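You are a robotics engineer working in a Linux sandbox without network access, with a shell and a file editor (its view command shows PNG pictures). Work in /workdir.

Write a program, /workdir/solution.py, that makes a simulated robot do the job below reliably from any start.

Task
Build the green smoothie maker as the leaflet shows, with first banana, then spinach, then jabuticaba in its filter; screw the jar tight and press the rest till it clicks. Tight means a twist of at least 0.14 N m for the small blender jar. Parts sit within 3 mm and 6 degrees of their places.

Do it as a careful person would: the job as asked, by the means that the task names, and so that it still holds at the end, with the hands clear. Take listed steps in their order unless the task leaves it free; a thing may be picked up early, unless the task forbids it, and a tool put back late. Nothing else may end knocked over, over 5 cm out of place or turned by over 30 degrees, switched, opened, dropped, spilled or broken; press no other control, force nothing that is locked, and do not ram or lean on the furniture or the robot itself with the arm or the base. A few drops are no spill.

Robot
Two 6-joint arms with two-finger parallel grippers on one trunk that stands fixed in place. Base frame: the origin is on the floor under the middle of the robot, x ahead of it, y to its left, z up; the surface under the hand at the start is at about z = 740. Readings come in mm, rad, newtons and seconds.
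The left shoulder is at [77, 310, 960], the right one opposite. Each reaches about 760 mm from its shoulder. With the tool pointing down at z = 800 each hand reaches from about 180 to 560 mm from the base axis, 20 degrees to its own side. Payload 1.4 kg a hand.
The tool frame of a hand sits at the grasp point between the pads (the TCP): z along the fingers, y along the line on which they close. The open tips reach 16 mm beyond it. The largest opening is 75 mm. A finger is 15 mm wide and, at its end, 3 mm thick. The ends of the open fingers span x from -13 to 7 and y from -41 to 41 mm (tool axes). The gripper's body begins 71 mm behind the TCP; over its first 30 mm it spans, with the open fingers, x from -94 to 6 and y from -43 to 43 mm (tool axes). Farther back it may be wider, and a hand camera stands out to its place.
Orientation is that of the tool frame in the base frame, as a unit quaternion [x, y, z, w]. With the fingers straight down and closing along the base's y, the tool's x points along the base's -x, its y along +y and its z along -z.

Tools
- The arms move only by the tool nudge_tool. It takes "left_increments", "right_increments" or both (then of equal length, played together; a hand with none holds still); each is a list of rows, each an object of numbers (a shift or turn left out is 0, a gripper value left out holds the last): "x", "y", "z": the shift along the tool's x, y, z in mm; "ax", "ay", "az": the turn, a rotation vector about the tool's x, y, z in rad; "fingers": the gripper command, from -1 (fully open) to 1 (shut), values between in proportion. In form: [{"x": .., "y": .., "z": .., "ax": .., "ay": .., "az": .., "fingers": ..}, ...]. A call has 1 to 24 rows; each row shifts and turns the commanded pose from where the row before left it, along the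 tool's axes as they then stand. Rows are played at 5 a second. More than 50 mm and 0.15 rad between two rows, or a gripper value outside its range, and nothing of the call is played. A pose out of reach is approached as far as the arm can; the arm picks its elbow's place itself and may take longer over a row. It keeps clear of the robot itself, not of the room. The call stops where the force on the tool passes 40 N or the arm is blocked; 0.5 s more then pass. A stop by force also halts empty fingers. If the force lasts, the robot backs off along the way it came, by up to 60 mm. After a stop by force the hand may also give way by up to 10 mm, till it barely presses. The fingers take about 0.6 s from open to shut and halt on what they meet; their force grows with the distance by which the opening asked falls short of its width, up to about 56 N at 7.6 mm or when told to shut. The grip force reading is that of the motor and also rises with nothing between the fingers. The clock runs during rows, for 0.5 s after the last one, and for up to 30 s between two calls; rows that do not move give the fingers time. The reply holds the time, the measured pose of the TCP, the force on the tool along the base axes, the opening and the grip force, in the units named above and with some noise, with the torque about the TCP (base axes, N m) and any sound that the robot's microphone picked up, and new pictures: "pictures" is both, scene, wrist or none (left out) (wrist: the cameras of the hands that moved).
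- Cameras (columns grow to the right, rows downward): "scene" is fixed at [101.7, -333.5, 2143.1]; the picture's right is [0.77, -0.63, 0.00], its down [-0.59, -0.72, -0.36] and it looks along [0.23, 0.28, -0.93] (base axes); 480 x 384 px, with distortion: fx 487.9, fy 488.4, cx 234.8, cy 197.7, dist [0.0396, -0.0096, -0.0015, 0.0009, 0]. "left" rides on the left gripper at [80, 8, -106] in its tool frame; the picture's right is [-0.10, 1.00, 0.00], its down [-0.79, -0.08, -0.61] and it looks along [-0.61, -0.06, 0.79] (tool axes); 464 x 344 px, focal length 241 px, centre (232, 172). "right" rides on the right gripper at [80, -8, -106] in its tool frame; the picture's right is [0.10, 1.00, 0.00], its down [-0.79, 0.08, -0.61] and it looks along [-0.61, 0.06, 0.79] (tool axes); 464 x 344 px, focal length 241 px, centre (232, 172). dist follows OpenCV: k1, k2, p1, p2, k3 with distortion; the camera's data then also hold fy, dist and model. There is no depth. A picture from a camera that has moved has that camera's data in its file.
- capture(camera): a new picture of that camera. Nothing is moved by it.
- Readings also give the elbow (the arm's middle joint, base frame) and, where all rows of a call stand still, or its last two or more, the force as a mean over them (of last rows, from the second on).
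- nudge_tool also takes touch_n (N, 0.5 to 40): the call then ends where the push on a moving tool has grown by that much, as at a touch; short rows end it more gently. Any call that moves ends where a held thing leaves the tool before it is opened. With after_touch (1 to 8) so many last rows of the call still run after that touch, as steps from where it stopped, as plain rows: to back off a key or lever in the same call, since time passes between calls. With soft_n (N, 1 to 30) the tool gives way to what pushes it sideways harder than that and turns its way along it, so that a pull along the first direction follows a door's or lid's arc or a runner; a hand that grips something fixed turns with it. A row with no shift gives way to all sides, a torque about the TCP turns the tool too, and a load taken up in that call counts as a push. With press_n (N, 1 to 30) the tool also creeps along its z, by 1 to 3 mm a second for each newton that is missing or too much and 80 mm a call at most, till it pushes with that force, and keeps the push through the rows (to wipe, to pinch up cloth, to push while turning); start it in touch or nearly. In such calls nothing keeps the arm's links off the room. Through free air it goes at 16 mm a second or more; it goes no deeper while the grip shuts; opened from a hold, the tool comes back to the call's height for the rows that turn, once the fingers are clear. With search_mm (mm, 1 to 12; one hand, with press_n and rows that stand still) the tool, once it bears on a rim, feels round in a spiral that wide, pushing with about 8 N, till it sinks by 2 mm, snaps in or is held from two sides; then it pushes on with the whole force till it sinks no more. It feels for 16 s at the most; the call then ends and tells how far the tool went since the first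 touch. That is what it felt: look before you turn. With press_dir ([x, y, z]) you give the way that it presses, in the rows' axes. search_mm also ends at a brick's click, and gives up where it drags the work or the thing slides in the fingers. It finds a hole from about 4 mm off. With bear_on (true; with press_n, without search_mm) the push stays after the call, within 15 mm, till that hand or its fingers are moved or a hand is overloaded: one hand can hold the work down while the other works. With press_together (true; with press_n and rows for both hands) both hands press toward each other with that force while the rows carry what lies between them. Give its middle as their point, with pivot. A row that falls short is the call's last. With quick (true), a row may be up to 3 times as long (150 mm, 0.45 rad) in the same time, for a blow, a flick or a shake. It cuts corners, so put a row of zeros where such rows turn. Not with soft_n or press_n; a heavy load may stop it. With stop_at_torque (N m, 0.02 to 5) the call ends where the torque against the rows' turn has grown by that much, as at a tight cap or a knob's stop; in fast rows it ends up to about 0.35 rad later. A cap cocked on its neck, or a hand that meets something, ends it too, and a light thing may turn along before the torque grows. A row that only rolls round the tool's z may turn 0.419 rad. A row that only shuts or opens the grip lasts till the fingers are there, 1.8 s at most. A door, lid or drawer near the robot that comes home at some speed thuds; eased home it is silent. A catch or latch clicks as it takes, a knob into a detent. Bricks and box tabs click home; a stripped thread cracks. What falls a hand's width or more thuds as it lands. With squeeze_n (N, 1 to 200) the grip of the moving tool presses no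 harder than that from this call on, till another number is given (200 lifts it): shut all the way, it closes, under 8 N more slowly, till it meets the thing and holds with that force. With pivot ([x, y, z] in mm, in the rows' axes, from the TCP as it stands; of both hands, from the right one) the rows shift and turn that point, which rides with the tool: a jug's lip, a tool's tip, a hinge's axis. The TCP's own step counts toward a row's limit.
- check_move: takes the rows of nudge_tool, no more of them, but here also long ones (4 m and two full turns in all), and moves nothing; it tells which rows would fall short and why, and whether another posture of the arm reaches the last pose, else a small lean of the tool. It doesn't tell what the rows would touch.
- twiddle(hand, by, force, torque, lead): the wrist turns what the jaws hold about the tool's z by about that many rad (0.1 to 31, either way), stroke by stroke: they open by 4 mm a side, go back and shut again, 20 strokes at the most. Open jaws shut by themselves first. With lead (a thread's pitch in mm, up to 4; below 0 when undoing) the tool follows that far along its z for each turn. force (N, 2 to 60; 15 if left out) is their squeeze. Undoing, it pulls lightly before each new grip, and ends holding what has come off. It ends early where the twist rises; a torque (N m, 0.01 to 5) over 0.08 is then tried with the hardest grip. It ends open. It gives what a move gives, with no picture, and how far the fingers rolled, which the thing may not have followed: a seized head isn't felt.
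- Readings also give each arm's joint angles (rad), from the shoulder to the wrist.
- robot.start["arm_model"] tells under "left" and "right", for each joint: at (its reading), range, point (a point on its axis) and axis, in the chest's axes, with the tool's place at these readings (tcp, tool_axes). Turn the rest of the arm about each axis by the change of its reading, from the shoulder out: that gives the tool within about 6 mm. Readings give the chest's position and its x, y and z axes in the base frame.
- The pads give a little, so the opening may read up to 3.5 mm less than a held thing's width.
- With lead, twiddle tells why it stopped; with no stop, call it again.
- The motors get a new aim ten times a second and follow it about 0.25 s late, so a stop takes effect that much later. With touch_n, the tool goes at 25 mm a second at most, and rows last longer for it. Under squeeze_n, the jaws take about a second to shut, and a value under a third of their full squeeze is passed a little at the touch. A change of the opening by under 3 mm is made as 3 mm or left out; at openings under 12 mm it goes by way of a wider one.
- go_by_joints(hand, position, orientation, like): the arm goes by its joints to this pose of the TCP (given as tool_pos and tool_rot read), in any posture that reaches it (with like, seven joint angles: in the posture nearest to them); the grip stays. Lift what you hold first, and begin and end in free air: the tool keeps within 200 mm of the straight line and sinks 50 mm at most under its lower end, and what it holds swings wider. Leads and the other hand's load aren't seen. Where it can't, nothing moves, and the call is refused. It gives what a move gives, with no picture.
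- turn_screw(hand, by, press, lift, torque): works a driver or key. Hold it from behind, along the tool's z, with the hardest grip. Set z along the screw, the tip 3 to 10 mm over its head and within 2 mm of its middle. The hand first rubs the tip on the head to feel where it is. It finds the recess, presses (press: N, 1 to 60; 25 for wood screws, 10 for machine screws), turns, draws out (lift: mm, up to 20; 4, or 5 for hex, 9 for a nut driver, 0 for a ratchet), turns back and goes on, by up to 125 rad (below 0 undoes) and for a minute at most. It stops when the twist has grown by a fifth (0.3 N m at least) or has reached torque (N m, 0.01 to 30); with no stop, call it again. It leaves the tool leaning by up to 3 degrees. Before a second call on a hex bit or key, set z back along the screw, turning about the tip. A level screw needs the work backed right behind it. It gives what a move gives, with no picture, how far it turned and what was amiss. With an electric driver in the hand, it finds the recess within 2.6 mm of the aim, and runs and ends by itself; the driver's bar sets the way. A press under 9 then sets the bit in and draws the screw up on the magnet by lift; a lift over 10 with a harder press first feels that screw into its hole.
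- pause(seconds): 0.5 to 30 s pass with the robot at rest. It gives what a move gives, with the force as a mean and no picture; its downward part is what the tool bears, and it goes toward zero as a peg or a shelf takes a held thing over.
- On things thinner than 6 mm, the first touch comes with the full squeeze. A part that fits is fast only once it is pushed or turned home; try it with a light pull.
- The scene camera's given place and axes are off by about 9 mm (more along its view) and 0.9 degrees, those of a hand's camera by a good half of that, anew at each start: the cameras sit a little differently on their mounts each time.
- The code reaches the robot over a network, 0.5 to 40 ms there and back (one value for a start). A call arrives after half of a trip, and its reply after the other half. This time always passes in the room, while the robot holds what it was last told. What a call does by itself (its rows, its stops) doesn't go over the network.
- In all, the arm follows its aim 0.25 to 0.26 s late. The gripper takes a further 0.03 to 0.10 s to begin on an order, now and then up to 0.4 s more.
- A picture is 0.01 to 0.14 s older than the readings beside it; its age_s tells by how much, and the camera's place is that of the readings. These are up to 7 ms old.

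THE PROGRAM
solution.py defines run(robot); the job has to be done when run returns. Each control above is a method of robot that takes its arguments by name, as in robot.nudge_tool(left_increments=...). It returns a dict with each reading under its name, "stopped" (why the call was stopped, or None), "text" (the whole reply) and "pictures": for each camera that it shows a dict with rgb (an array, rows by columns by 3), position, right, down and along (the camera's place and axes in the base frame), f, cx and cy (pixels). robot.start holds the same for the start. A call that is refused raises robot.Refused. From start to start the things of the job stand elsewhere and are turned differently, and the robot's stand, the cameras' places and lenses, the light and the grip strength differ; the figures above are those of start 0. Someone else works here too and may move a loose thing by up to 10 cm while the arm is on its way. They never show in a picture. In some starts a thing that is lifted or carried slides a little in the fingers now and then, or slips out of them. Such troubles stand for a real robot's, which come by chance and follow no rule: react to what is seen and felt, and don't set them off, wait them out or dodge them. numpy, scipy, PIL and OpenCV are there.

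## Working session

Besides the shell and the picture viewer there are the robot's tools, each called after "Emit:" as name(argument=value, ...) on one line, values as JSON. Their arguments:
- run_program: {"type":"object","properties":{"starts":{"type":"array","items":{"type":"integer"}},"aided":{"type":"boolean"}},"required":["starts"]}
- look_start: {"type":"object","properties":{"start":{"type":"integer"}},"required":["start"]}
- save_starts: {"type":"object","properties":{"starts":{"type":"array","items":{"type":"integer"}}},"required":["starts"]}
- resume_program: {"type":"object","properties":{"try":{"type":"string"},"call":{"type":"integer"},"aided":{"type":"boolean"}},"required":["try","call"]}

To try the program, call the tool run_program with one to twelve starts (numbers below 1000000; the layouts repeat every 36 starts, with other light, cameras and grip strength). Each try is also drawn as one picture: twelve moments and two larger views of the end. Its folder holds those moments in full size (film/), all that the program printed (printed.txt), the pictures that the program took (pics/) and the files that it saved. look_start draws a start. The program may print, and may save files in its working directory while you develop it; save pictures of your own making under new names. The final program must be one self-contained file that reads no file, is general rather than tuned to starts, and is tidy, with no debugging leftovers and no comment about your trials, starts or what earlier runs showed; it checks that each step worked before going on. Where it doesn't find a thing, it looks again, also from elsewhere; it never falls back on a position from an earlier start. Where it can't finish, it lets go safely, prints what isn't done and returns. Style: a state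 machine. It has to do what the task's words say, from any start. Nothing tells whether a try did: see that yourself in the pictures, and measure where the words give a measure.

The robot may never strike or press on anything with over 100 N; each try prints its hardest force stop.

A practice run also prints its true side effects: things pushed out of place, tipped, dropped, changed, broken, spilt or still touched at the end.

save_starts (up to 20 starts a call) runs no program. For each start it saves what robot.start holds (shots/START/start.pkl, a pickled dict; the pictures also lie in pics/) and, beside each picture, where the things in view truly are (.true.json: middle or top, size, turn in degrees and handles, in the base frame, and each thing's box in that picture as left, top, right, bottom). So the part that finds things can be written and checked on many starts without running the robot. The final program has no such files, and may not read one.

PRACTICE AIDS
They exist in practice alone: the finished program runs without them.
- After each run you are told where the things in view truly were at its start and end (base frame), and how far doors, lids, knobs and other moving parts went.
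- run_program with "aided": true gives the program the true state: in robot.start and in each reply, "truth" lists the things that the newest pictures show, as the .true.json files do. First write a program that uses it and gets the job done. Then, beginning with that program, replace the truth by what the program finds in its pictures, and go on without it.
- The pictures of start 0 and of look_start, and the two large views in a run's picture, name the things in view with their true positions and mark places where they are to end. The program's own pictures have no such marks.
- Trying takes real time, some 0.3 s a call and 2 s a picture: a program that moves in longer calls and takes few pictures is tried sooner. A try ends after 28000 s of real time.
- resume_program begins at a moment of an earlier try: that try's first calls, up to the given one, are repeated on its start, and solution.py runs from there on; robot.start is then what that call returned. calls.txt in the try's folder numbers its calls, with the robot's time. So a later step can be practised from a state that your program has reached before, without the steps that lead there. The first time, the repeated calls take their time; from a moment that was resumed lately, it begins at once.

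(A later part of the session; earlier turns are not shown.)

```bash
cd /workdir && cat src/d_belief.py
```

```text
# ---------------------------------------------------------------- where things are

LIMB_ERRORS = 27
ERRORS = LIMB_ERRORS * len(SIDES) + 6 * len(SHAPES)
SIZE_ERROR = 0.15
EDGE_ERROR = 0.0015     # rad

# The share of a part's edges that has to fit where it is expected, the share that has to fit anywhere else,
# and the share that has to have its colour.
SHARES = (0.36, 0.52, 0.4)
PALE_SHARES = {"glass": (0.24, 0.32, 0.4), "white": (0.28, 0.45, 0.4), "metal": (0.33, 0.5, 0.4),
               "yellow": (0.28, 0.39, 0.8)}
SHADED_SHARES = (0.28, 0.52, 0.4)       # for the base, which lies in the shadow of what is held over it


def spread(flat, up=None, tilt=0.0):
    """Standard deviations of a pose: sideways, upward, and of its tilt in degrees."""
    return np.r_[flat, flat, flat if up is None else up, np.radians([tilt, tilt, tilt])]


class Part:
    """A part, placed in the frame of what carries it: the room (None), the base or a hand."""

    def __init__(self, name, slot):
        self.name, self.shape, self.slot = name, SHAPES[name], slot
        self.carrier, self.local = None, None
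        shares = PALE_SHARES.get(self.shape.colour, SHADED_SHARES if name == "base" else SHARES)
        self.least_share, self.clear_share, self.least_tint = shares
        self.pale = self.shape.colour in PALE_SHARES

    @property
    def found(self):
        return self.local is not None

    @property
    def frame(self):
        return self.carrier.pose if self.carrier else np.eye(4)

    @property
    def pose(self):
        return self.frame @ self.local

    @property
    def foot(self):
        return self.pose[:3, 3]

    @property
    def yaw(self):
        """The bearing of its x axis, on which the jar has its handle."""
        return bearing(self.pose[:3, 0])

    @yaw.setter
    def yaw(self, yaw):
        self.local = self.local @ pose_of(turn((yaw - self.yaw) * UP))

    @property
    def axes(self):
        """Ahead, left and up along its own axis, in its carrier's frame."""
        up = self.local[:3, 2]
        ahead = unit(np.cross((0, 1, 0), up))
        return np.c_[ahead, np.cross(up, ahead), up]

    @property
    def held(self):
        return isinstance(self.carrier, Limb)

    @property
    def size_error(self):
        """The outline of glass is vague, and rubber gives in a grip."""
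        if self.shape.rubber and self.held:
            return 2.0
        return 0.65 if self.shape.colour == "glass" else SIZE_ERROR

    def motion(self):
        """The twist that each of the estimate's errors gives this part."""
        motion = self.carrier.motion() if self.carrier else np.zeros((6, ERRORS))
        motion[:, self.slot] = twist_at(self.foot, self.frame[:3, :3])
        return motion

    def correct(self, change):
        if self.found:
            self.local = displaced(self.local, change)


class Limb:
    """An arm's readings and their errors: each joint's offset, slope and play, the tool's seat and the arm's shift."""
    OFFSET = np.radians([1, 1, 1, 3.5, 3.5, 3.5])
    SLOPE = np.full(6, 0.01)
    PLAY = np.radians([0.05, 0.04, 0.04, 0.08, 0.06, 0.06])
    BACKLASH = np.array([0.0019, 0, 0, 0, 0, 0])
    TIP_ERROR = 4.0

    def __init__(self, side, start, slot):
        self.side, self.slot = side, slot
        self.chain = Chain(start["arm_model"][side], np.array(start["chest position"]))
        self.errors = np.zeros(LIMB_ERRORS)
        self.offset, self.slope, self.play, self.seat, self.shift = np.split(self.errors, [6, 12, 18, 24])
        self.angles = self.chain.home
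        self.read(start)
        self.mount = inverse(self.reading) @ Picture(start["pictures"][side]).given_pose

    def read(self, reply):
        self.reading = pose_of(Rotation.from_quat(reply[self.side + "_tool_rot"]).as_matrix(),
                               reply[self.side + "_tool_pos"])
        self.motors = np.array(reply[self.side + "_joint angles"])[Chain.JOINTS]
        self.angles = np.clip(self.angles, self.motors - self.BACKLASH, self.motors + self.BACKLASH)
        self.opening = reply[self.side + "_grip_width"]
        self.force = np.array(reply[self.side + "_ft_force"])
        self.torque = np.array(reply[self.side + "_wrist_torque"])

    def error(self, angles):
        return self.offset + self.play + self.slope * (angles - self.chain.home)

    @property
    def tool(self):
        """The true tool in the frame of the chain's last link."""
        return inverse(self.chain.forward(self.motors)[0]) @ self.reading @ displaced(np.eye(4), self.seat)

    @property
    def pose(self):
        return shifted(self.chain.forward(self.angles + self.error(self.angles))[0] @ self.tool, self.shift)

    @property
    def camera(self):
        return self.pose @ self.mount

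    def motion(self):
        pose, points, axes = self.chain.forward(self.angles + self.error(self.angles))
        joints = np.c_[np.cross(points + self.shift, axes), axes].T
        motion = np.zeros((6, ERRORS))
        motion[:, self.slot] = np.c_[joints, joints * (self.angles - self.chain.home), joints,
                                     twist_at(pose[:3, 3] + self.shift, pose[:3, :3]), np.eye(6, 3)]
        return motion

    def correct(self, change):
        self.errors += change

    def first_doubt(self):
        """The errors are large, but together they leave the tool's position about right."""
        tip = np.linalg.solve(twist_at(self.pose[:3, 3]), self.motion()[:, self.slot])[:3] / self.TIP_ERROR
        deviations = np.r_[self.OFFSET, self.SLOPE, self.PLAY, spread(1.2, tilt=0.3), 30, 30, 30]
        return np.linalg.inv(np.diag(deviations ** -2.0) + tip.T @ tip)


def visible_edges(shape, pose, others=()):
    """The edges that the other shapes do not hide, with the shape at this pose before the camera."""
    points, across, outward = shape.edges(inverse(pose)[:3, 3])
    points, across = carry(pose, points), across @ pose[:3, :3].T
    free = points[:, 2] > 40
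    for other, place in [*others, (shape, pose)]:
        free &= ~hidden_by(other.skin, place, points)
        if other.colour == shape.colour:
            outward &= ~hidden_by(other.own, place, 2 * (points + 1.5 * across))
    return points[free], across[free], outward[free] & (shape.colour in HUES)


@dataclass
class Sighting:
    """A part fitted to a picture: the change to its pose before the camera, and the share of its edges that fit."""
    change: np.ndarray
    information: np.ndarray
    share: float = 0.0


class Belief:
    """The parts' poses and the arms' errors, with their joint uncertainty (a Kalman filter)."""

    def __init__(self, limbs):
        self.limbs = limbs
        first = LIMB_ERRORS * len(limbs)
        self.parts = {name: Part(name, slice(first + 6 * i, first + 6 * i + 6)) for i, name in enumerate(SHAPES)}
        self.doubt = block_diag(*(limb.first_doubt() for limb in limbs), np.zeros((ERRORS - first, ERRORS - first)))
        self.sounds = []        # of catches, since the last part was done: they snap shut and pop open

    def put(self, part, pose, deviations, carrier=None):
        """Starts the part's estimate anew, at a pose in its carrier's frame."""
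        part.carrier, part.local = carrier, pose
        self.doubt[part.slot], self.doubt[:, part.slot] = 0, 0
        self.loosen(part, deviations)

    def loosen(self, part, deviations):
        """Allows for the part having shifted along its axes, and tipped about its foot or about the fingers."""
        up = part.local[:3, 2]
        twist = twist_at(-up * (part.local[:3, 3] @ up) * part.held, part.axes)
        self.doubt[part.slot, part.slot] += twist @ np.diag(np.square(deviations)) @ twist.T

    def note_move(self, limb, turned):
        """A joint's play is taken up anew whenever it turns."""
        kept = np.exp(-np.abs(turned) / 0.01)
        offset, play = (np.arange(6) + limb.slot.start + k for k in (0, 12))
        limb.play *= kept
        self.doubt[play] *= kept[:, None]
        self.doubt[:, play] *= kept
        self.doubt[play, play] += (1 - kept ** 2) * limb.PLAY ** 2
        self.doubt[offset, offset] += (0.003 * turned) ** 2

    def before(self, view, part):
        """The part's pose before the camera, how it depends on the errors, and the doubt about it."""
        camera = view.camera
        pose = inverse(camera) @ part.pose
        slopes = np.linalg.solve(twist_at(part.foot, camera[:3, :3]), part.motion() - view.motion())
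        lever = pose[:3, 2] * part.shape.height / 2
        middle, noise = pose[:3, 3] + lever, np.diag(spread(0.2, tilt=0.5) ** 2)
        size_error = np.hypot(part.size_error, EDGE_ERROR * np.linalg.norm(middle))
        noise[:3, :3] += np.outer(middle, middle) * (size_error / part.shape.radius) ** 2
        doubt = slopes @ self.doubt @ slopes.T + twist_at(lever) @ noise @ twist_at(lever).T
        return pose, slopes, doubt

    def neighbours(self, view, part):
        """The shapes and poses, before the camera, of the parts that lie about the same way."""
        to_camera = inverse(view.camera)
        way = unit(carry(to_camera @ part.pose, part.shape.height / 2 * UP))
        others = [(other.shape, to_camera @ other.pose)
                  for other in self.parts.values() if other.found and other is not part]
        return [(shape, pose) for shape, pose in others
                if np.linalg.norm(np.cross(carry(pose, shape.height / 2 * UP), way)) < 170]

    def shown_share(self, view, part):
        """How much of the part's outline the picture should show."""
        pose = inverse(view.camera) @ part.pose
        if pose[2, 3] < 0 or np.linalg.norm(pose[:3, 3]) > 600:
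            return 0.0
        points = visible_edges(part.shape, pose, self.neighbours(view, part))[0]
        return view.picture.shows(view.picture.project(points)).sum() / max(len(visible_edges(part.shape, pose)[0]), 1)

    def rough_fits(self, picture, shape, pose, doubt, others):
        """The changes, among those that the doubt allows, that best lay the edges on the colour's and on any."""
        points, across, outward = (a[::2] for a in visible_edges(shape, pose, others))
        if len(points) < 8:
            return []
        normals = picture.normals(points, across)
        root = np.linalg.cholesky(doubt)
        moves = picture.slopes(points, normals, pose[:3, 3]) @ root
        sizes, ways = np.linalg.eigh(moves.T @ moves / len(points))
        counts, pitch = np.full(6, ERRORS), 1.3
        while np.prod(2.0 * counts + 1) > 20000:
            counts, pitch = (3.2 * np.sqrt(np.abs(sizes)) / pitch + 0.3).astype(int), pitch * 1.1
        grid = np.stack(np.meshgrid(*[np.arange(-n, n + 1) * 3.2 / (n + 0.5) for n in counts]), -1).reshape(-1, 6)
        grid = grid[(grid ** 2).sum(1) < 3.6 ** 2]
        changes = (grid @ (root @ ways).T).astype(np.float32)
        levers = np.cross(np.eye(3)[:, None], points - pose[:3, 3]).astype(np.float32)
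        moved = points.astype(np.float32) + changes[:, None, :3] + np.tensordot(changes[:, 3:], levers, 1)
        spots, found = picture.project(moved), set()
        for coloured in (outward, np.zeros_like(outward)):
            scores = picture.match(spots, normals, coloured, shape.colour)
            best = (scores - 0.004 * (grid ** 2).sum(1)).argmax()
            if scores[best] > 0.1:
                found.add(best)
        return [changes[best].astype(float) for best in found]

    def fit(self, view, part, beside=1000.0):
        """Fits the part to the picture, near where it is believed to be and at most about so far beside that."""
        pose, _, doubt = self.before(view, part)
        picture, others, prior, ray = view.picture, self.neighbours(view, part), np.linalg.inv(doubt), unit(pose[:3, 3])
        narrowed = np.linalg.inv(prior + np.pad(np.eye(3) - np.outer(ray, ray), (0, 3)) * (3 / beside) ** 2)
        sightings = [self.fine_fit(picture, part.shape, pose, prior, others, change)
                     for change in self.rough_fits(picture, part.shape, pose, narrowed, others)]
        return max(sightings, key=lambda sighting: sighting.share, default=Sighting(np.zeros(6), np.zeros((6, 6))))

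    def fine_fit(self, picture, shape, pose, prior, others, change):
        information = np.zeros((6, 6))
        for reach in (4, 3, 3, 2, 2, 1.5):
            place = displaced(pose, change)
            points, across, outward = visible_edges(shape, place, others)
            seen = picture.shows(picture.project(points))
            if seen.sum() < 20:
                return Sighting(change, information)
            points, across, outward = points[seen], across[seen], outward[seen]
            normals = picture.normals(points, across)
            offsets, clear = picture.nearest_edges(picture.project(points), normals, outward, shape.colour, reach)
            worth = np.where(outward, 1, 0.4)
            weights = worth * clear / (1 + (offsets / (0.25 * reach + 0.3)) ** 2) ** 2
            slopes = picture.slopes(points, normals, place[:3, 3])
            information = 2 * slopes.T * weights @ slopes
            change = change + np.linalg.solve(information + prior, 2 * slopes.T * weights @ offsets - prior @ change)
        return Sighting(change, information, weights.sum() / worth.sum())

    def accept(self, view, part, sighting):
        """Corrects all estimates by a sighting."""
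        pose, slopes, doubt = self.before(view, part)
        gain = self.doubt @ slopes.T @ np.linalg.inv(doubt)
        goal, miss = displaced(pose, slopes @ gain @ sighting.change), sighting.change
        for _ in range(3):
            for thing in [*self.limbs, *self.parts.values()]:
                thing.correct(gain[thing.slot] @ miss)
            miss = change_between(inverse(view.camera) @ part.pose, goal)
        self.doubt -= gain @ (doubt - np.linalg.inv(np.linalg.inv(doubt) + sighting.information)) @ gain.T
        self.doubt = (self.doubt + self.doubt.T) / 2

    def sight(self, view, part, leeway=3.0, margin=0.0):
        """Tells whether the part is seen, and then corrects the estimates. It may have moved by about the leeway."""
        if not part.found or self.shown_share(view, part) < 0.2:
            return False
        sighting, doubt = self.fit(view, part), self.doubt.copy()
        if leeway:
            self.loosen(part, spread(leeway, tilt=leeway if part.carrier else 0.3))
            farther = self.fit(view, part)
            if farther.share > max(sighting.share + 0.1, part.clear_share):
                sighting = farther
            else:
                self.doubt = doubt
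        seen = sighting.share > part.least_share + margin
        if seen:
            self.accept(view, part, sighting)
        return seen

    def likely_places(self, view, shape):
        """The few places on the table at which the picture looks most like the shape."""
        picture, to_camera, finds = view.picture, inverse(view.camera), []
        shifts = np.array([(x, y, 0) for x, y in product(np.arange(-24, 25, 2), repeat=2)])
        for x, y in product(range(200, 710, 50), range(-550, 560, 50)):
            pose = to_camera @ pose_of(position=(x, y, shape.rests_at))
            if np.linalg.norm(pose[:3, 3]) < 560 and picture.shows(picture.project(carry(pose, shape.height / 2 * UP))):
                points, across, outward = (a[::2] for a in visible_edges(shape, pose))
                if len(points) > 8:
                    spots = picture.project(points + (shifts @ pose[:3, :3].T)[:, None])
                    scores = picture.match(spots, picture.normals(points, across), outward, shape.colour)
                    finds.append((scores.max(), shifts[scores.argmax()] + (x, y, shape.rests_at)))
        return [place for score, place in sorted(finds, key=lambda find: -find[0])[:4] if score > 0.15]

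    def evidence(self, view, part):
        """How much the picture speaks for the part lying about where it was put; below 0 it speaks against."""
        if self.shown_share(view, part) < 0.45:
            return 0.0
        sighting = self.fit(view, part, beside=15)
        pose = displaced(inverse(view.camera) @ part.pose, sighting.change)
        points, across, _ = visible_edges(part.shape, pose, self.neighbours(view, part))
        tinted = view.picture.tinted(points - 2.5 * across, part.shape.colour) if sighting.share else 0
        shown = view.picture.shows(view.picture.project(points)).sum() / max(len(visible_edges(part.shape, pose)[0]), 1)
        return sighting.share * min(1, tinted / part.least_tint, shown / 0.6) - part.least_share

    def search(self, views, part, height_doubt):
        """Seeks the part all over the table. Tells whether it was found; if not, its estimate stays."""
        before, finds = (part.carrier, part.local, self.doubt.copy()), []
        others = [other for other in self.parts.values() if other.found and not other.carrier and other is not part]
        for place in [place for view in views for place in self.likely_places(view, part.shape)]:
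            free = all(np.linalg.norm((other.foot - place)[:2]) > 0.7 * (other.shape.radius + part.shape.radius)
                       for other in others)
            if free and all(np.linalg.norm(tried - place) > 8 for _, tried in finds):
                self.put(part, pose_of(position=place), spread(100, height_doubt, 0.3))
                finds.append(([self.evidence(view, part) for view in views], place))
        votes, place = max(finds, key=lambda find: sum(find[0]), default=([], None))
        if sum(votes) < part.clear_share - part.least_share:
            part.carrier, part.local, self.doubt = before
            return False
        self.put(part, pose_of(position=place), spread(100, height_doubt, 0.3))
        for vote, view in sorted(zip(votes, views), key=lambda pair: -pair[0]):
            if vote > 0:
                self.accept(view, part, self.fit(view, part, beside=15))
        return True

    def find_bearing(self, views, part, rods, near=0.0, within=np.pi):
        """The bearing at which the pictures show these rods on the part."""
        bearings = near + np.arange(-within, within, 0.03)
        scores, shifts = np.zeros(len(bearings)), np.array(list(product((-1, 0, 1), repeat=2)))[:, None]
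        for view in views:
            picture, pose = view.picture, inverse(view.camera) @ pose_of(position=part.foot)
            others = self.neighbours(view, part) + [(part.shape, pose)]
            for (i, angle), (shape, place) in product(enumerate(bearings), rods):
                points, across, outward = visible_edges(shape, pose @ pose_of(turn(angle * UP)) @ place, others)
                if len(points) > 8:
                    spots, normals = picture.project(points) + shifts, picture.normals(points, across)
                    scores[i] += picture.match(spots, normals, outward, shape.colour).max()
        return bearings[np.convolve(scores, (1, 2, 1), "same").argmax()]
```

```bash
cd /workdir && sed -n 1,400p src/f_job.py
```

```text
# ---------------------------------------------------------------- the job

@dataclass(frozen=True)
class Step:
    """How a part is gripped and set in."""
    name: str
    low: float              # height of the fingertips over its foot
    width: float            # of what they pinch
    squeeze: float          # N
    mouth: float            # height of its foot over the base's deck where it is lined up,
    down: float             # where it is let go,
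    seat: float             # and where it comes to rest
    wall: float = 0.0       # radius of the wall that is pinched, unless it is gripped across
    flare: float = 0.0      # rad by which that wall widens upward
    weight: float = 0.0     # N, where it bends the arm
    touch: float = 0.0      # N with which it is set down, unless it is let fall
    sound: str = ""         # that tells that it is fast; the jar's thread takes it with a jerk that may pop the collar
    bare: tuple = ()        # the parts whose catches can be pressed from above once it is in
    leeway: float = 3.0     # by which it may be seen to shift in the fingers; the outline of glass is too vague

    @property
    def clicks(self):
        return self.sound == "snap"


STEPS = (
    Step("clutch", 6, 23.5, 40, 16, 2, 0.4, touch=3, sound="snap", bare=("clutch",)),
    Step("pad", 1.5, 30.1, 14, 19, 19, 0, wall=34.2, bare=("clutch",)),
    Step("collar", 27, 8.5, 50, 20, 7, 6, wall=45, touch=3, sound="snap", bare=("collar", "clutch")),
    Step("impeller", 13.5, 12.7, 50, 54, 22, 22, touch=3),
    Step("gasket", -1, 7.8, 12, 52, 52, 26, wall=35.8),
    Step("jar", 134, 4.0, 200, 54, 39, 35.5, wall=47.4, flare=0.093, weight=3, sound="pop", leeway=0),
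    Step("filter", 129, 40.5, 30, 42, 30, 26),
    Step("banana", 27, 27.2, 2, 171, 152, 44),
    Step("spinach", 10, 27.8, 2.5, 168, 168, 83.5),
    Step("jabuticaba", 9, 25.7, 2.5, 168, 168, 112.5),
    Step("lid", 15, 46.7, 50, 187, 172.5, 172, touch=3, sound="snap", bare=("lid",)),
    Step("cap", 17, 40.2, 50, 205, 187.5, 187, touch=3, sound="snap", bare=("lid", "cap")),
)
# Where to press a part for its catch to close: height over the deck, the fingers' opening, and how far ahead.
FACES = {"clutch": (17.4, 10, 0), "collar": (22, 42, 6), "lid": (185, 66, 0), "cap": (215, 20, 0)}
FRUIT = ("banana", "spinach", "jabuticaba")
BALLS = FRUIT[1:]
LANDMARKS = ("base", "collar", "pad", "jar", "filter", "lid")
SEARCH_ORDER = ("pad", "gasket", "clutch", *FRUIT[::-1], "base", "collar", "lid", "filter", "jar", "cap", "impeller")

# Rounds of poses (x, y, z, yaw, pitch) from which the left camera sees the table; the right one mirrors them.
LOOKOUTS = (((330, 300, 1005, 0, 0), (430, 300, 980, 0, 8), (440, 120, 990, -0.4, 20), (320, 300, 935, 0, 45)),
            ((380, 400, 990, -0.5, 20), (380, 200, 990, 0.5, 20), (260, 200, 1000, -0.4, 0), (500, 300, 980, 0, 25)))

MOST_TRIES = 10         # for each part
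CLICK_FORCES = (12, 17, 22, 26)     # N
RIM_RADIUS = 49.4       # of the jar
PINCH_DEPTH = 11.0      # of the fingertips below that rim
THREAD_PITCH = 4.0
THREAD_TURN = 6.32      # rad till the jar is tight
STROKE = 0.95           # rad that the wrist turns the jar in one go
SWINGS = (-0.45, 0.35)  # rad by which a hand at the base may point beside its straight way there
STALL = 0.5             # N m, as read; well over the twist that makes the jar tight
HOLD_FORCE = 8.0        # N, and less after troubles, since a hard push may be cut short as a blocked move
HANDLE_ROOM = (-2.85, 1.2)  # the bearings between which the jar's handle keeps clear of a hand on the collar


class State(Enum):
    SURVEY = auto()     # find all parts
    LOCATE = auto()     # make sure of the next one
    SEEK = auto()       # find it anew
    GRASP = auto()
    CARRY = auto()
    INSERT = auto()
    RELEASE = auto()
    CHECK = auto()
    TAMP = auto()       # press it with the fingertips till it clicks
    LEVEL = auto()      # tap a rubber ring that hangs askew
    REGRIP = auto()     # take up any other part that does
    SCREW = auto()
    TIGHTEN = auto()
    REFASTEN = auto()   # close a catch that has popped open
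    ADVANCE = auto()
    RECOVER = auto()
    PUT_BACK = auto()
    GIVE_UP = auto()
    FINISH = auto()
    END = auto()


class Job:
    """The state machine. Each state has a method of its name, which returns the next state.

    One arm, the worker, handles the part while the other one, the observer, watches from the side.
    """

    def __init__(self, robot):
        self.robot = robot
        self.arms = [Arm(robot, side, slice(i * LIMB_ERRORS, (i + 1) * LIMB_ERRORS)) for i, side in enumerate(SIDES)]
        self.belief = Belief(self.arms)
        for arm in self.arms:
            arm.belief = self.belief
        self.worker, self.observer = self.arms
        self.parts = self.belief.parts
        self.base = self.parts["base"]
        self.state, self.todo, self.tries = State.SURVEY, list(STEPS), 0
        self.yaw, self.pitch, self.aside, self.swing = 0.0, 0.0, 0.0, 0.0   # of the present grip
        self.yaws_tried = []
        self.origin = None                                  # where the part was taken from, and at what yaw
        self.sank, self.tamped, self.slipped = False, False, False
        self.left_open = 0                                  # catches of earlier parts
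        self.knob = 0.0                                     # its bearing on the base
        self.felt = np.zeros(3)                             # how far beside its seen place the fingers feel the jar
        self.screwed = 0.0                                  # rad

    def run(self):
        while self.state is not State.END:
            try:
                self.state = getattr(self, self.state.name.lower())()
            except (Trouble, self.robot.Refused) as trouble:
                following = self.again(State.RECOVER, trouble)
                self.state = {State.GIVE_UP: State.FINISH, State.FINISH: State.END}.get(self.state, following)
        undone = [step.name for step in self.todo] + ["a catch that has popped open"] * (self.left_open > 0)
        print(f"Not done: {', '.join(undone)}." if undone else "The smoothie maker is built.")

    def again(self, state, why):
        """Another try from this state, unless there have been too many."""
        print(f"{self.state.name.lower()}: {why}")
        self.tries += 1
        return state if self.tries <= MOST_TRIES else State.GIVE_UP

    @property
    def step(self):
        return self.todo[0]

    @property
    def part(self):
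        return self.parts[self.step.name]

    @property
    def top(self):
        """The height over the deck of what is built so far."""
        return max(part.foot[2] + part.shape.height for part in self.parts.values()
                   if self.base in (part, part.carrier)) - self.base.foot[2]

    @property
    def caught(self):
        return self.step.sound in self.belief.sounds

    @property
    def open_catches(self):
        """How many catches, up to that of the present part, have yet to click or have popped open again."""
        sounds = self.belief.sounds
        return max(self.left_open + self.step.clicks + sounds.count("pop") - sounds.count("snap"), 0)

    def on_axis(self, height):
        return carry(self.base.pose, height * UP)

    def off_seat(self, height):
        """How far the part lies from having its foot at this height over the deck."""
        pivot = self.part.shape.pivot
        return carry(self.part.pose, pivot * UP) - self.on_axis(height + pivot)

    def seat(self, height, deviations):
        self.belief.put(self.part, pose_of(turn(self.part.yaw * UP), height * UP), deviations, self.base)

    def gripping(self):
        width = self.step.width
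        return max(0.4 * width, width - 9) < self.worker.opening < width + 6

    # ------------------------------------------------------------ seeing

    def sight_loose(self, view, but=()):
        """The parts on the table that are seen where they should be, and those that are missed there."""
        shown = [part for part in map(self.parts.get, SEARCH_ORDER) if part.found and not part.carrier
                 and part not in but and self.belief.shown_share(view, part) > 0.45]
        seen = [part for part in shown if self.belief.sight(view, part)]
        return seen, [part for part in shown if part not in seen]

    def sight_landmarks(self, view, names=LANDMARKS[:2]):
        return any([self.belief.sight(view, part, 0 if part.carrier else 3) for part in map(self.parts.get, names)
                    if self.base in (part, part.carrier) and part is not self.part])

    def watch(self, leeway=3, margin=0.0):
        """Both cameras look at the assembly. Tells whether the part was seen, or is held too deep to be seen."""
        part, in_place = self.part, False
        seen = deep = part.held and self.off_seat(self.top - 45)[2] < 0
        for arm in (self.observer, self.worker):
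            view = arm.look()
            in_place |= self.sight_landmarks(view)
            self.sight_landmarks(view, LANDMARKS[2:])
            too_near = part.name == "jar" and part.carrier is arm
            if not (too_near and seen):
                steady = too_near or deep or seen and part.pale and not part.held
                seen |= self.belief.sight(view, part, 0 if steady else leeway, margin)
        if not in_place:
            raise Trouble("the base is not seen where it was")
        return seen

    def lookouts(self):
        return [[(arm, pose_of(leaning(sign * yaw, pitch), (x, sign * y, z)))
                 for arm, sign in zip(self.arms, (1, -1)) for x, y, z, yaw, pitch in poses] for poses in LOOKOUTS]

    def look_for(self, parts, rounds, height_doubt):
        """Looks from round after round of poses till all these parts are found. Tells whether they were."""
        views = []
        for posts in rounds:
            for arm, pose in posts:
                if parts and pose is not None and arm.reaches(pose, 0.62) and self.part.carrier is not arm:
                    arm.travel(pose, opening=OPEN)
                    views.append(arm.look())
                    self.sight_loose(views[-1], but=parts)
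                    parts = [part for part in parts
                             if part.pale or not self.belief.search(views[-1:], part, height_doubt)]
            parts = [part for part in parts if not self.belief.search(views, part, height_doubt)]
        return not parts

    def find_anew(self, arm, part, height_doubt):
        """Looks for the part about its last place, and then all over the table."""
        near = [(arm, arm.vantage(part.foot + part.shape.height / 2 * UP, 330, slant, swing))
                for slant, swing in ((48, 0), (55, 0.5), (55, -0.5), (35, 0))] if part.found else []
        if not self.look_for([part], [near, *self.lookouts()], height_doubt):
            raise Trouble(f"the {part.name} is not to be found")

    def observe(self, elsewhere=False):
        """Brings the observer to its post, or to one farther round, and makes sure of the base."""
        arm, height = self.observer, (self.step.mouth + self.part.shape.height) / 2
        distance, swing = (400, 0.15) if self.step.name == "jar" else (340 + 0.6 * self.step.wall, 0.25)
        for _ in range(3):
            pose = arm.vantage(self.on_axis(height), distance, 62, 0.72 if elsewhere else swing, below=12)
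            if pose is None:
                raise Trouble(f"the {arm.side} arm has no place to watch the base from")
            if np.linalg.norm(pose[:3, 3] - arm.pose[:3, 3]) > 25:
                arm.travel(pose, opening=OPEN)
            view = arm.look()
            if self.sight_landmarks(view):
                return
            if not self.belief.search([view], self.base, 1.0):
                self.find_anew(arm, self.base, 1.0)
        raise Trouble("the base is not seen from the side")

    def look_twice(self):
        """A view of the assembly from each arm."""
        views = [arm.look() for arm in self.arms]
        for view in views:
            self.sight_landmarks(view)
        return views

    # ------------------------------------------------------------ picking up

    def survey(self):
        rounds = self.lookouts()
        for arm in self.arms:
            arm.go(next(pose for posted, pose in rounds[0] if posted is arm), opening=OPEN)
            pictures = [Picture(self.robot.start["pictures"][arm.side]), arm.look().picture]
            arm.mount = fit_mount(pictures, arm.mount, OPEN)
        self.look_for([self.parts[name] for name in SEARCH_ORDER if not self.parts[name].found], rounds, 0.7)
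        if not self.base.found:
            raise Trouble("the base is not to be found")
        return State.LOCATE

    def locate(self):
        part = self.part
        if not part.found:
            return self.again(State.SEEK, f"the {part.name} has not been seen yet")
        self.worker, self.observer = self.arms if part.foot[1] > 0 else self.arms[::-1]
        self.observe()
        if part.name == "jar":
            self.knob = self.belief.find_bearing(self.look_twice(), self.base, KNOB)
        middle, swing = part.foot + part.shape.height / 2 * UP, (0, 0, 0.4, -0.4)[self.tries % 4]
        pose = self.worker.vantage(middle, 235 + 0.6 * part.shape.height, 45, swing)
        if pose is None:
            raise Trouble(f"the {part.name} is out of reach")
        self.worker.travel(pose, opening=self.step.width + 20)
        view = self.worker.look()
        seen, missed = self.sight_loose(view)
        for other in missed:
            if not other.pale and other not in (part, self.base):
                self.belief.search([view], other, 4.0)
        if part not in seen:
            return self.again(State.SEEK, f"the {part.name} is not where it was")
        if part.name == "jar":
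            part.yaw = self.belief.find_bearing([view], part, HANDLE)
        return State.GRASP

    def seek(self):
        self.find_anew(self.worker, self.part, 5.0)
        return State.LOCATE

    def grip(self, point, yaw, pitch, aside):
        """The tool's pose on the part, with the fingertips as low as this point on its axis."""
        return fingertips_at(point, yaw, pitch, aside, 5.5 if self.step.flare else 0, self.step.flare)

    def over(self, gap):
        """The present grip, so far above the part."""
        point = carry(self.part.pose, self.step.low * UP) + gap * UP
        return self.worker.leaned(self.grip(point, self.yaw, self.pitch, self.aside), point, 0.62)

    def handle_turn(self):
        """The turn that the jar needs for its handle to end a quarter turn from the knob, as in the leaflet."""
        return wrapped(self.knob + np.pi / 2 + THREAD_TURN - self.part.yaw)

    def plan_grip(self):
        """Chooses a grip that is free here and leans far enough to reach the part's place on the base."""
        arm, step, part, grips = self.worker, self.step, self.part, []
        point, is_jar = part.foot + step.low * UP, step.name == "jar"
        inner = step.wall if arm.side == "right" else -step.wall
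        for aside in {inner, -inner}:
            here, there = (arm.toward(foot, aside) for foot in (part.foot, self.base.foot))
            extra = is_jar * wrapped(self.handle_turn() + here - there)
            swing = np.clip(extra / 2, *SWINGS)
            needed = 2 + next((pitch for pitch in range(22, 70, 2) if step.name in BALLS or all(
                arm.reaches(self.grip(self.on_axis(z + step.low), there + swing, pitch, aside))
                for z in (step.down, step.mouth))), 70)
            for less, turned in product(range(0, 21, 2), (0, 0.25, -0.25, 0.5, -0.5, 0.8, -0.8)):
                yaw = here + np.clip(swing - extra, -0.9, 0.9) + turned
                pose = self.grip(point, yaw, needed - less, aside)
                by_handle = is_jar and np.cos(part.yaw - yaw - np.sign(aside) * np.pi / 2) > 0.6
                if not by_handle and arm.reaches(pose) and arm.reaches(shifted(pose, 45 * UP)):
                    free = min(arm.clearance(pose, but=part), 10)
                    failed = sum(abs(yaw - tried) < 0.15 for tried in self.yaws_tried)
                    merit = free - less - 3 * abs(turned) - 4 * (aside != inner) - 2 * failed
                    grips += [(merit, yaw, needed - less, aside, swing)] * int(free > 0)
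        if not grips:
            raise Trouble(f"there is no free grip on the {step.name}")
        self.yaw, self.pitch, self.aside, self.swing = max(grips)[1:]
        self.yaws_tried.append(self.yaw)

    def take(self):
        """Shuts the fingers on the part, from just above it. They centre it between them."""
        arm, part, step = self.worker, self.part, self.step
        goal = self.over(0)
        arm.settle_at(goal, slack=1.0)
        miss = carry(inverse(arm.pose), goal[:3, 3]) * (1, 0, 1)
        arm.set_fingers(0, squeeze_n=step.squeeze)
        if not self.gripping():
            raise Trouble(f"the fingers closed to {arm.opening:.0f} mm on the {step.name}")
        upright = pose_of(turn(part.yaw * UP), carry(part.pose, step.low * UP) - step.low * UP)
        deviations = np.r_[1.5, 2 if part.shape.rubber else 0.7, 1.5, np.radians([0.7 if step.flare else 2, 3, 2])]
        self.belief.put(part, shifted(inverse(goal) @ upright, miss), deviations, arm)
        self.sank, self.slipped = False, False
        if step.weight:
            arm.push(-step.weight)

    def seen_from(self, gap, pace):
        """Whether the part is seen with the present grip so far above it."""
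        self.worker.go(self.over(gap), pace=pace)
        return self.belief.sight(self.worker.look(), self.part)

    def grasp(self):
        arm, part = self.worker, self.part
        self.plan_grip()
        clear = part.shape.height - self.step.low + 10
        arm.travel(self.over(clear + 20), pace=25)
        self.belief.sight(arm.look(), part)
        if not (self.seen_from(clear, pace=10) or self.seen_from(clear + 20, pace=10)):
            return self.again(State.SEEK, f"the {part.name} is not where it was")
        if not (self.seen_from(3, pace=6) or part.pale):
            raise Trouble(f"the {part.name} is not between the fingers")
        self.origin = part.foot, self.yaw
        self.take()
        arm.rise(part.foot[2] + self.step.low + 35)
        self.belief.sight(arm.look(), part)
        return State.CARRY

    # ------------------------------------------------------------ setting in

    def holding(self, foot, yaw, elbow=0.75):
        """The tool pose that holds the part upright with its foot at this point, or as nearly as the arm reaches."""
        part = self.part
        axes = turn(yaw * UP) @ part.axes.T
        return self.worker.leaned(pose_of(axes, foot - axes @ part.local[:3, 3]), foot + part.shape.pivot * UP, elbow)

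    @property
    def yaw_at_base(self):
        return self.worker.toward(self.base.foot, self.aside) + self.swing

    def held_at(self, height):
        elbow = 0.75 if height > self.step.mouth + 12 or self.step.name in BALLS else 0.62
        return self.holding(self.on_axis(height), self.yaw_at_base, elbow)

    @property
    def hover(self):
        return max(self.top + 25, self.step.mouth + 15)

    def slide(self, height, pace, as_it_stands=False):
        """Moves the held part along the base's axis, or from just where it is along a line beside that."""
        start = self.off_seat(0)[2]
        kept = inverse(self.held_at(start)) @ self.worker.pose if as_it_stands else np.eye(4)
        heights = np.linspace(start, height, int(abs(height - start) / 25) + 2)[1:]
        self.worker.go(*(self.held_at(z) @ kept for z in heights), pace=pace)

    def feel_held(self):
        if not self.gripping():
            raise Trouble(f"the {self.step.name} has left the fingers")

    def watch_held(self):
        self.feel_held()
        if not self.watch(leeway=self.step.leeway) and not self.watch(leeway=8):
            raise Trouble(f"the {self.step.name} is not seen in the fingers")

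    def carry(self):
```

```bash
cd /workdir && sed -n 400,790p src/f_job.py
```

```text
    def carry(self):
        """The jar's own hand does not see the base past it, so the observer watches it from both posts."""
        part, is_jar = self.part, self.step.name == "jar"
        self.observe(elsewhere=is_jar)
        self.feel_held()
        self.worker.travel(self.held_at(self.hover), pace=25)
        self.watch_held()
        if is_jar:
            part.yaw = self.belief.find_bearing([self.observer.look()], part, HANDLE, part.yaw, 0.25)
            self.swing = np.clip(self.swing + self.handle_turn(), *SWINGS)
            self.slide(self.hover, pace=10)
            self.watch_held()
        while self.off_seat(self.step.mouth)[2] > 90:
            self.slide(self.off_seat(70)[2], pace=8)
            self.watch_held()
        self.slide(self.step.mouth + 4, pace=6)
        if is_jar:
            self.watch_held()
        return State.INSERT

    def line_up(self, beside):
        arm, part, mouth = self.worker, self.part, self.step.mouth
        for _ in range(4):
            self.watch_held()
            if np.linalg.norm(change_between(arm.pose, self.held_at(mouth))[3:5]) > 0.04:
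                self.slide(mouth + 4, pace=4)
            elif np.linalg.norm((self.off_seat(mouth) - beside) * (1, 1, 0.5)) < 1.25:
                break
            arm.settle(carry(part.pose, part.shape.pivot * UP), self.on_axis(mouth + part.shape.pivot) + beside)

    def press_home(self, arm):
        """Presses harder and harder, till a catch is heard to close."""
        snaps = self.belief.sounds.count("snap")
        for newtons in CLICK_FORCES:
            if self.open_catches and self.belief.sounds.count("snap") == snaps:
                arm.press(newtons)

    def sinks(self, newtons):
        """Whether the part goes down to where it is let go, under so much of a push."""
        if newtons:
            self.worker.push(newtons)
        self.watch(leeway=self.step.leeway)
        return self.caught or self.off_seat(self.step.down)[2] < 4

    def insert(self):
        arm, step = self.worker, self.step
        for attempt, beside in enumerate((0, 0, *(2.5 * heading(2.5 * k) for k in range(5)))):
            if attempt or step.name == "jar":
                self.observe(elsewhere=attempt % 2)
            self.line_up(beside)
            if step.down < step.mouth:
                self.slide(step.down, pace=2, as_it_stands=True)
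            self.sank = step.down == step.mouth or self.sinks(step.touch) or step.weight > 0 and self.sinks(2)
            if self.sank:
                if step.clicks and not step.wall:
                    self.press_home(arm)
                return State.RELEASE
            if arm.effort[2] < 0:
                arm.push(-step.weight)
            self.slide(step.mouth + 4, pace=3)
            self.belief.loosen(self.part, spread(1, tilt=0.7))
        raise Trouble(f"the {step.name} does not go in")

    def clear_away(self):
        if self.worker.effort.any():
            self.worker.push(0)
        self.worker.rise(self.on_axis(self.top + 20)[2])

    def release(self):
        arm, step = self.worker, self.step
        if arm.effort[2] < 0:
            arm.push(0)
        self.seat(step.seat, spread(1.5, 2, 2))
        arm.set_fingers(max(arm.opening, step.width) + (7 if self.part.shape.rubber else 15))
        self.clear_away()
        self.tamped = False
        return State.CHECK

    # ------------------------------------------------------------ making sure that a part is home

    def seen_about(self, height):
        """Whether the part is seen about this height over the deck, from the observer's post or from another."""
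        for elsewhere in (False, True):
            if elsewhere:
                self.observe(elsewhere)
            for deviations in (spread(1, 1.5, 1), spread(3, 5, 6)):
                self.seat(height, deviations)
                if self.watch(margin=0.08 * self.slipped):
                    return True
        self.seat(self.step.seat, spread(1))
        return False

    def fruit_fell(self):
        """Whether the filter's mesh has darkened where the fruit is to lie."""
        before, view = self.observer.picture, self.observer.look()
        middle = self.on_axis(self.step.seat + 0.6 * self.part.shape.height)
        points = middle + np.array(list(product((-4, 0, 4), repeat=3)))
        return view.picture.darkening(before, carry(inverse(view.camera), points)) > 0.05

    def check(self):
        part, step = self.part, self.step
        if step.name in FRUIT:
            seen = self.fruit_fell()
            askew = not seen and self.seen_about(step.down + 8)
        else:
            seen = self.seen_about(step.seat)
            askew = np.linalg.norm(self.off_seat(step.seat)) > 4.5 + 0.04 * part.shape.pivot or tilt_of(part.pose) > 6
        if not self.caught:
            if not (seen or askew or self.sank and step.touch):
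                if self.look_for([part], self.lookouts()[:1], 5.0):
                    return self.again(State.LOCATE, f"the {part.name} has fallen to the table")
                if self.slipped:
                    return self.again(State.SEEK, f"the {part.name} has not fallen into its place")
            if step.clicks and not self.tamped:
                return State.TAMP
            if step.clicks:
                remedy = State.REGRIP if askew or self.tries % 3 == 2 else State.TAMP
                return self.again(remedy, f"the {part.name} has not clicked")
            if askew:
                return self.again(State.LEVEL if part.shape.rubber else State.REGRIP, f"the {part.name} sits askew")
        self.seat(step.seat, spread(0.5, 1, 0.5))
        if step.name == "jar":
            return State.SCREW
        return State.REFASTEN if self.open_catches and self.belief.sounds else State.ADVANCE

    def reach_down(self, spot, opening, ahead=0):
        """Brings the fingertips down onto a spot, which is given in the base's frame."""
        arm = self.worker

        def over(gap):
            point = carry(self.base.pose, spot) + gap * UP
            return arm.leaned(fingertips_at(point, arm.toward(point), self.pitch, ahead=ahead), point, 0.62)

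        arm.travel(over(self.top - spot[2] + 15), pace=15, opening=opening)
        self.watch()
        arm.go(over(8), pace=8)
        arm.settle_at(over(5), slack=1.0)
        arm.go(shifted(arm.pose, -6 * UP), pace=3)

    def press_face(self, name):
        height, opening, ahead = FACES[name]
        self.reach_down(height * UP, opening, ahead)
        self.worker.push(3)
        self.press_home(self.worker)
        self.clear_away()

    def tamp(self):
        self.press_face(self.step.name)
        self.sank, self.tamped = False, True
        return State.CHECK

    @property
    def collar_is_free(self):
        jar = self.parts["jar"]
        return jar.carrier is not self.base or HANDLE_ROOM[0] - 0.1 < wrapped(jar.yaw) < HANDLE_ROOM[1]

    def over_collar(self, back, gap):
        """The left hand's pose beside the jar's neck, so far back from and above the collar's rim."""
        return fingertips_at(self.on_axis(47 + gap), self.arms[0].toward(self.base.foot) - 0.2, 68, ahead=-26 - back)

    def touch_collar(self):
        arm = self.arms[0]
        arm.travel(self.over_collar(90, 40), opening=OPEN)
        for back, gap, pace in ((25, 12, 15), (0, 7, 6), (0, 0, 3)):
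            self.sight_landmarks(arm.look())
            arm.go(self.over_collar(back, gap), pace=pace)
        arm.push(3)

    def leave_collar(self):
        self.arms[0].push(0)
        self.arms[0].go(self.over_collar(10, 10), self.over_collar(90, 40), pace=12)

    def refasten(self):
        """A catch closes only under a press on its own part, so each part that may have popped gets one."""
        for _ in range(2):
            if self.open_catches and self.parts["impeller"].carrier is self.base and self.collar_is_free:
                self.touch_collar()
                self.press_home(self.arms[0])
                self.leave_collar()
                self.observe()
            for name in self.step.bare:
                if self.open_catches:
                    self.press_face(name)
        return State.ADVANCE

    def level(self):
        part = self.part
        circle = np.array([heading(angle) for angle in np.arange(0, 2 * np.pi, 0.1)])
        ring = carry(part.local, self.step.wall * circle + part.shape.height * UP)
        spot = ring[(ring[:, 2] + 0.3 * np.linalg.norm(ring[:, :2], axis=1)).argmax()]
        self.reach_down(spot, 3)
        self.worker.push(4, toward=self.on_axis(spot[2] - 80))
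        self.clear_away()
        return State.CHECK

    def regrip(self):
        arm = self.worker
        self.observe()
        self.yaw = self.yaw_at_base
        gap = self.top + 15 - self.off_seat(0)[2] - self.step.low
        arm.travel(self.over(gap), pace=15, opening=self.step.width + 15)
        self.watch()
        arm.go(self.over(3), pace=6)
        self.take()
        if self.caught:
            return State.RELEASE
        self.slide(self.hover, pace=5)
        return State.CARRY

    def advance(self):
        self.left_open, self.tries, self.screwed, self.yaws_tried = self.open_catches, 0, 0.0, []
        self.slipped = False
        self.belief.sounds.clear()
        self.todo.pop(0)
        return State.LOCATE if self.todo else State.FINISH

    # ------------------------------------------------------------ screwing the jar on

    def astride(self, swing, depth, pitch):
        """The worker's pose with the jar's wall between its fingers, which reach so deep below the rim."""
        point, flare = self.on_axis(self.part.local[2, 3] + self.part.shape.height - depth) + self.felt, self.step.flare
        return fingertips_at(point, self.worker.toward(point) + 0.13 - swing, pitch,
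                             flare * max(depth, 0) - RIM_RADIUS + 1, 0.55 * max(depth, 0), flare)

    def over_rim(self):
        arm = self.worker
        self.pitch = next((pitch for pitch in range(54, 72, 2) if all(
            arm.reaches(self.astride(swing, -6, pitch), 0.95) for swing in (0, STROKE))), 72)
        pose = self.astride(0, -18, self.pitch)
        arm.travel(arm.leaned(pose, carry(pose, CORNER), 0.62), pace=25, opening=24)

    def pinch_rim(self):
        """Takes the jar's wall between the fingers. Where they pull the hand as they shut is where the wall is."""
        arm = self.worker
        self.over_rim()
        arm.go(self.astride(0, 0, self.pitch), self.astride(0, PINCH_DEPTH - 2, self.pitch), pace=5)
        for _ in range(3):
            goal = self.astride(0, PINCH_DEPTH, self.pitch)
            arm.settle_at(goal, slack=1.3, leeway=1.0)
            arm.set_fingers(0, squeeze_n=self.step.squeeze)
            across, pulled = unit(goal[:3, 1] * (1, 1, 0)), carry(arm.pose, TIP) - carry(goal, TIP)
            self.felt = np.clip(self.felt + across * np.clip(0.5 * pulled @ across, -1.5, 1.5), -2.5, 2.5)
            if self.gripping() and pulled[2] < PINCH_DEPTH / 2:
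                return
            arm.set_fingers(24)
        raise Trouble("the fingers missed the jar's rim")

    def stroke(self, angle):
        """Turns the jar clockwise by its rim, pushing it toward its seat. Tells whether it stalled.

        Near the thread's end it goes bit by bit. A stall has to last, since the joints' friction shows as twist too.
        """
        self.pinch_rim()
        arm, jar, seat = self.worker, self.part, self.on_axis(6) + self.felt
        arm.push(7, seat)
        start, twists, stalled = arm.pose, [0.0], False
        turns = np.linspace(0, angle, int(angle / 0.06) + 2)[1:]
        poses = [turned_about(seat, -turned * UP) @ start for turned in turns]
        try:
            if self.screwed + angle < THREAD_TURN - 0.7:
                arm.push(7, seat, poses, pace=18)
            else:
                while poses and not stalled:
                    arm.push(7, seat, [poses.pop(0)])
                    twists.append(arm.twist_about(seat))
                    stalled = min(twists[-2:]) > STALL or twists[-1] > 2 * STALL
        finally:
            turned = -change_between(start, arm.pose)[5]
            jar.yaw, self.screwed = jar.yaw - turned, self.screwed + turned
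            self.seat(self.step.seat - THREAD_PITCH * min(self.screwed / (2 * np.pi), 1), spread(0.7, 1, 0.5))
        arm.push(0)
        arm.set_fingers(24)
        self.clear_away()
        return stalled

    def screw(self):
        """Runs the jar down its thread, and leaves its handle room to go on beside a hand on the collar."""
        self.observer, self.worker = self.arms
        self.observe()
        if self.screwed:
            self.part.yaw = self.belief.find_bearing(self.look_twice(), self.part, HANDLE, self.part.yaw, 0.5)
        to_go = max(THREAD_TURN - self.screwed, 0)
        angle = to_go - 1.1 if to_go > 1.3 else 0
        if not HANDLE_ROOM[0] + to_go - angle + 0.35 < wrapped(self.part.yaw - angle) < HANDLE_ROOM[1] - 0.2:
            angle += (self.part.yaw - angle - HANDLE_ROOM[1] + 0.4) % (2 * np.pi)
        count = int(np.ceil(angle / STROKE))
        for _ in range(count):
            if self.stroke(angle / count):
                break
        return State.TIGHTEN

    def tighten(self):
        """The jar is tight when it stalls right after a fresh grip, or drags a loose collar from the other hand."""
        holder, holding, tight = self.observer, self.collar_is_free, False
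        self.over_rim()
        if holding:
            self.touch_collar()
            self.press_home(holder)
        for _ in range(4):
            before, room = self.screwed, wrapped(self.part.yaw) - HANDLE_ROOM[0] if holding else STROKE
            if tight or room < 0.2:
                break
            if holding:
                holder.push(HOLD_FORCE - self.tries / 2)
            tight = self.stroke(min(STROKE, room)) and THREAD_TURN - 0.6 < self.screwed < before + 0.4
            tight |= holding and self.open_catches > 0 and self.screwed > THREAD_TURN + 0.5
            if holding:
                self.press_home(holder)
        if holding:
            self.leave_collar()
        if not tight:
            return self.again(State.SCREW, "the jar is not tight yet")
        self.seat(30.5, spread(0.5, 1, 0.5))
        return State.ADVANCE

    # ------------------------------------------------------------ when something goes wrong

    def over_base(self):
        return np.linalg.norm(self.off_seat(0)[:2]) < 30

    def recover(self):
        if not self.base.found:
            return State.SURVEY
        part = self.part
        if part.held:
            self.worker.nudge(2 * STILL)
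            self.slipped = not self.gripping()
            if not (self.slipped or self.caught):
                self.worker.push(-self.step.weight)
                if self.over_base():
                    self.slide(self.hover, pace=6)
                return State.PUT_BACK if self.tries % 3 == 0 else State.CARRY
            if self.over_base():
                return State.RELEASE
            self.belief.put(part, pose_of(position=(*part.foot[:2], part.shape.rests_at)), spread(30, 5))
        self.let_go()
        if part.carrier is self.base:
            self.observe()
            return State.SCREW if self.screwed else State.CHECK
        self.withdraw()
        return State.SEEK if self.slipped else State.LOCATE

    def put_back(self):
        arm, (foot, yaw) = self.worker, self.origin
        arm.travel(self.holding(foot + 30 * UP, yaw), pace=25)
        arm.go(self.holding(foot, yaw), pace=4)
        arm.push(0)
        self.belief.put(self.part, pose_of(position=foot), spread(3, 1, 0.3))
        self.let_go()
        return State.LOCATE

    def let_go(self):
        """Takes both hands off whatever they touch."""
        for arm in (self.worker, self.observer):
            if arm.effort.any():
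                arm.push(0)
            if arm.opening < self.step.width + 10:
                arm.set_fingers(self.step.width + 15)
            if arm.clearance(arm.pose) < 10:
                tip = carry(arm.pose, CORNER)
                if not self.base.found or np.linalg.norm((tip - self.base.foot)[:2]) > 70:
                    arm.rise(tip[2] + 45)
                elif tip[2] > self.on_axis(self.top - 80)[2]:
                    arm.rise(self.on_axis(self.top + 20)[2])
                else:
                    back = -heading(arm.toward(tip))
                    arm.go(shifted(arm.pose, 10 * back + 10 * UP), shifted(arm.pose, 90 * back + 40 * UP), pace=10)

    def give_up(self):
        if self.part.held and self.gripping() and not self.caught:
            if self.over_base():
                self.slide(self.hover, pace=6)
            self.put_back()
        else:
            self.let_go()
        return State.FINISH

    def withdraw(self):
        for arm in (self.worker, self.observer):
            arm.travel(next(pose for posted, pose in self.lookouts()[0] if posted is arm))

    def finish(self):
        self.withdraw()
        return State.END


def run(robot):
    Job(robot).run()
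```

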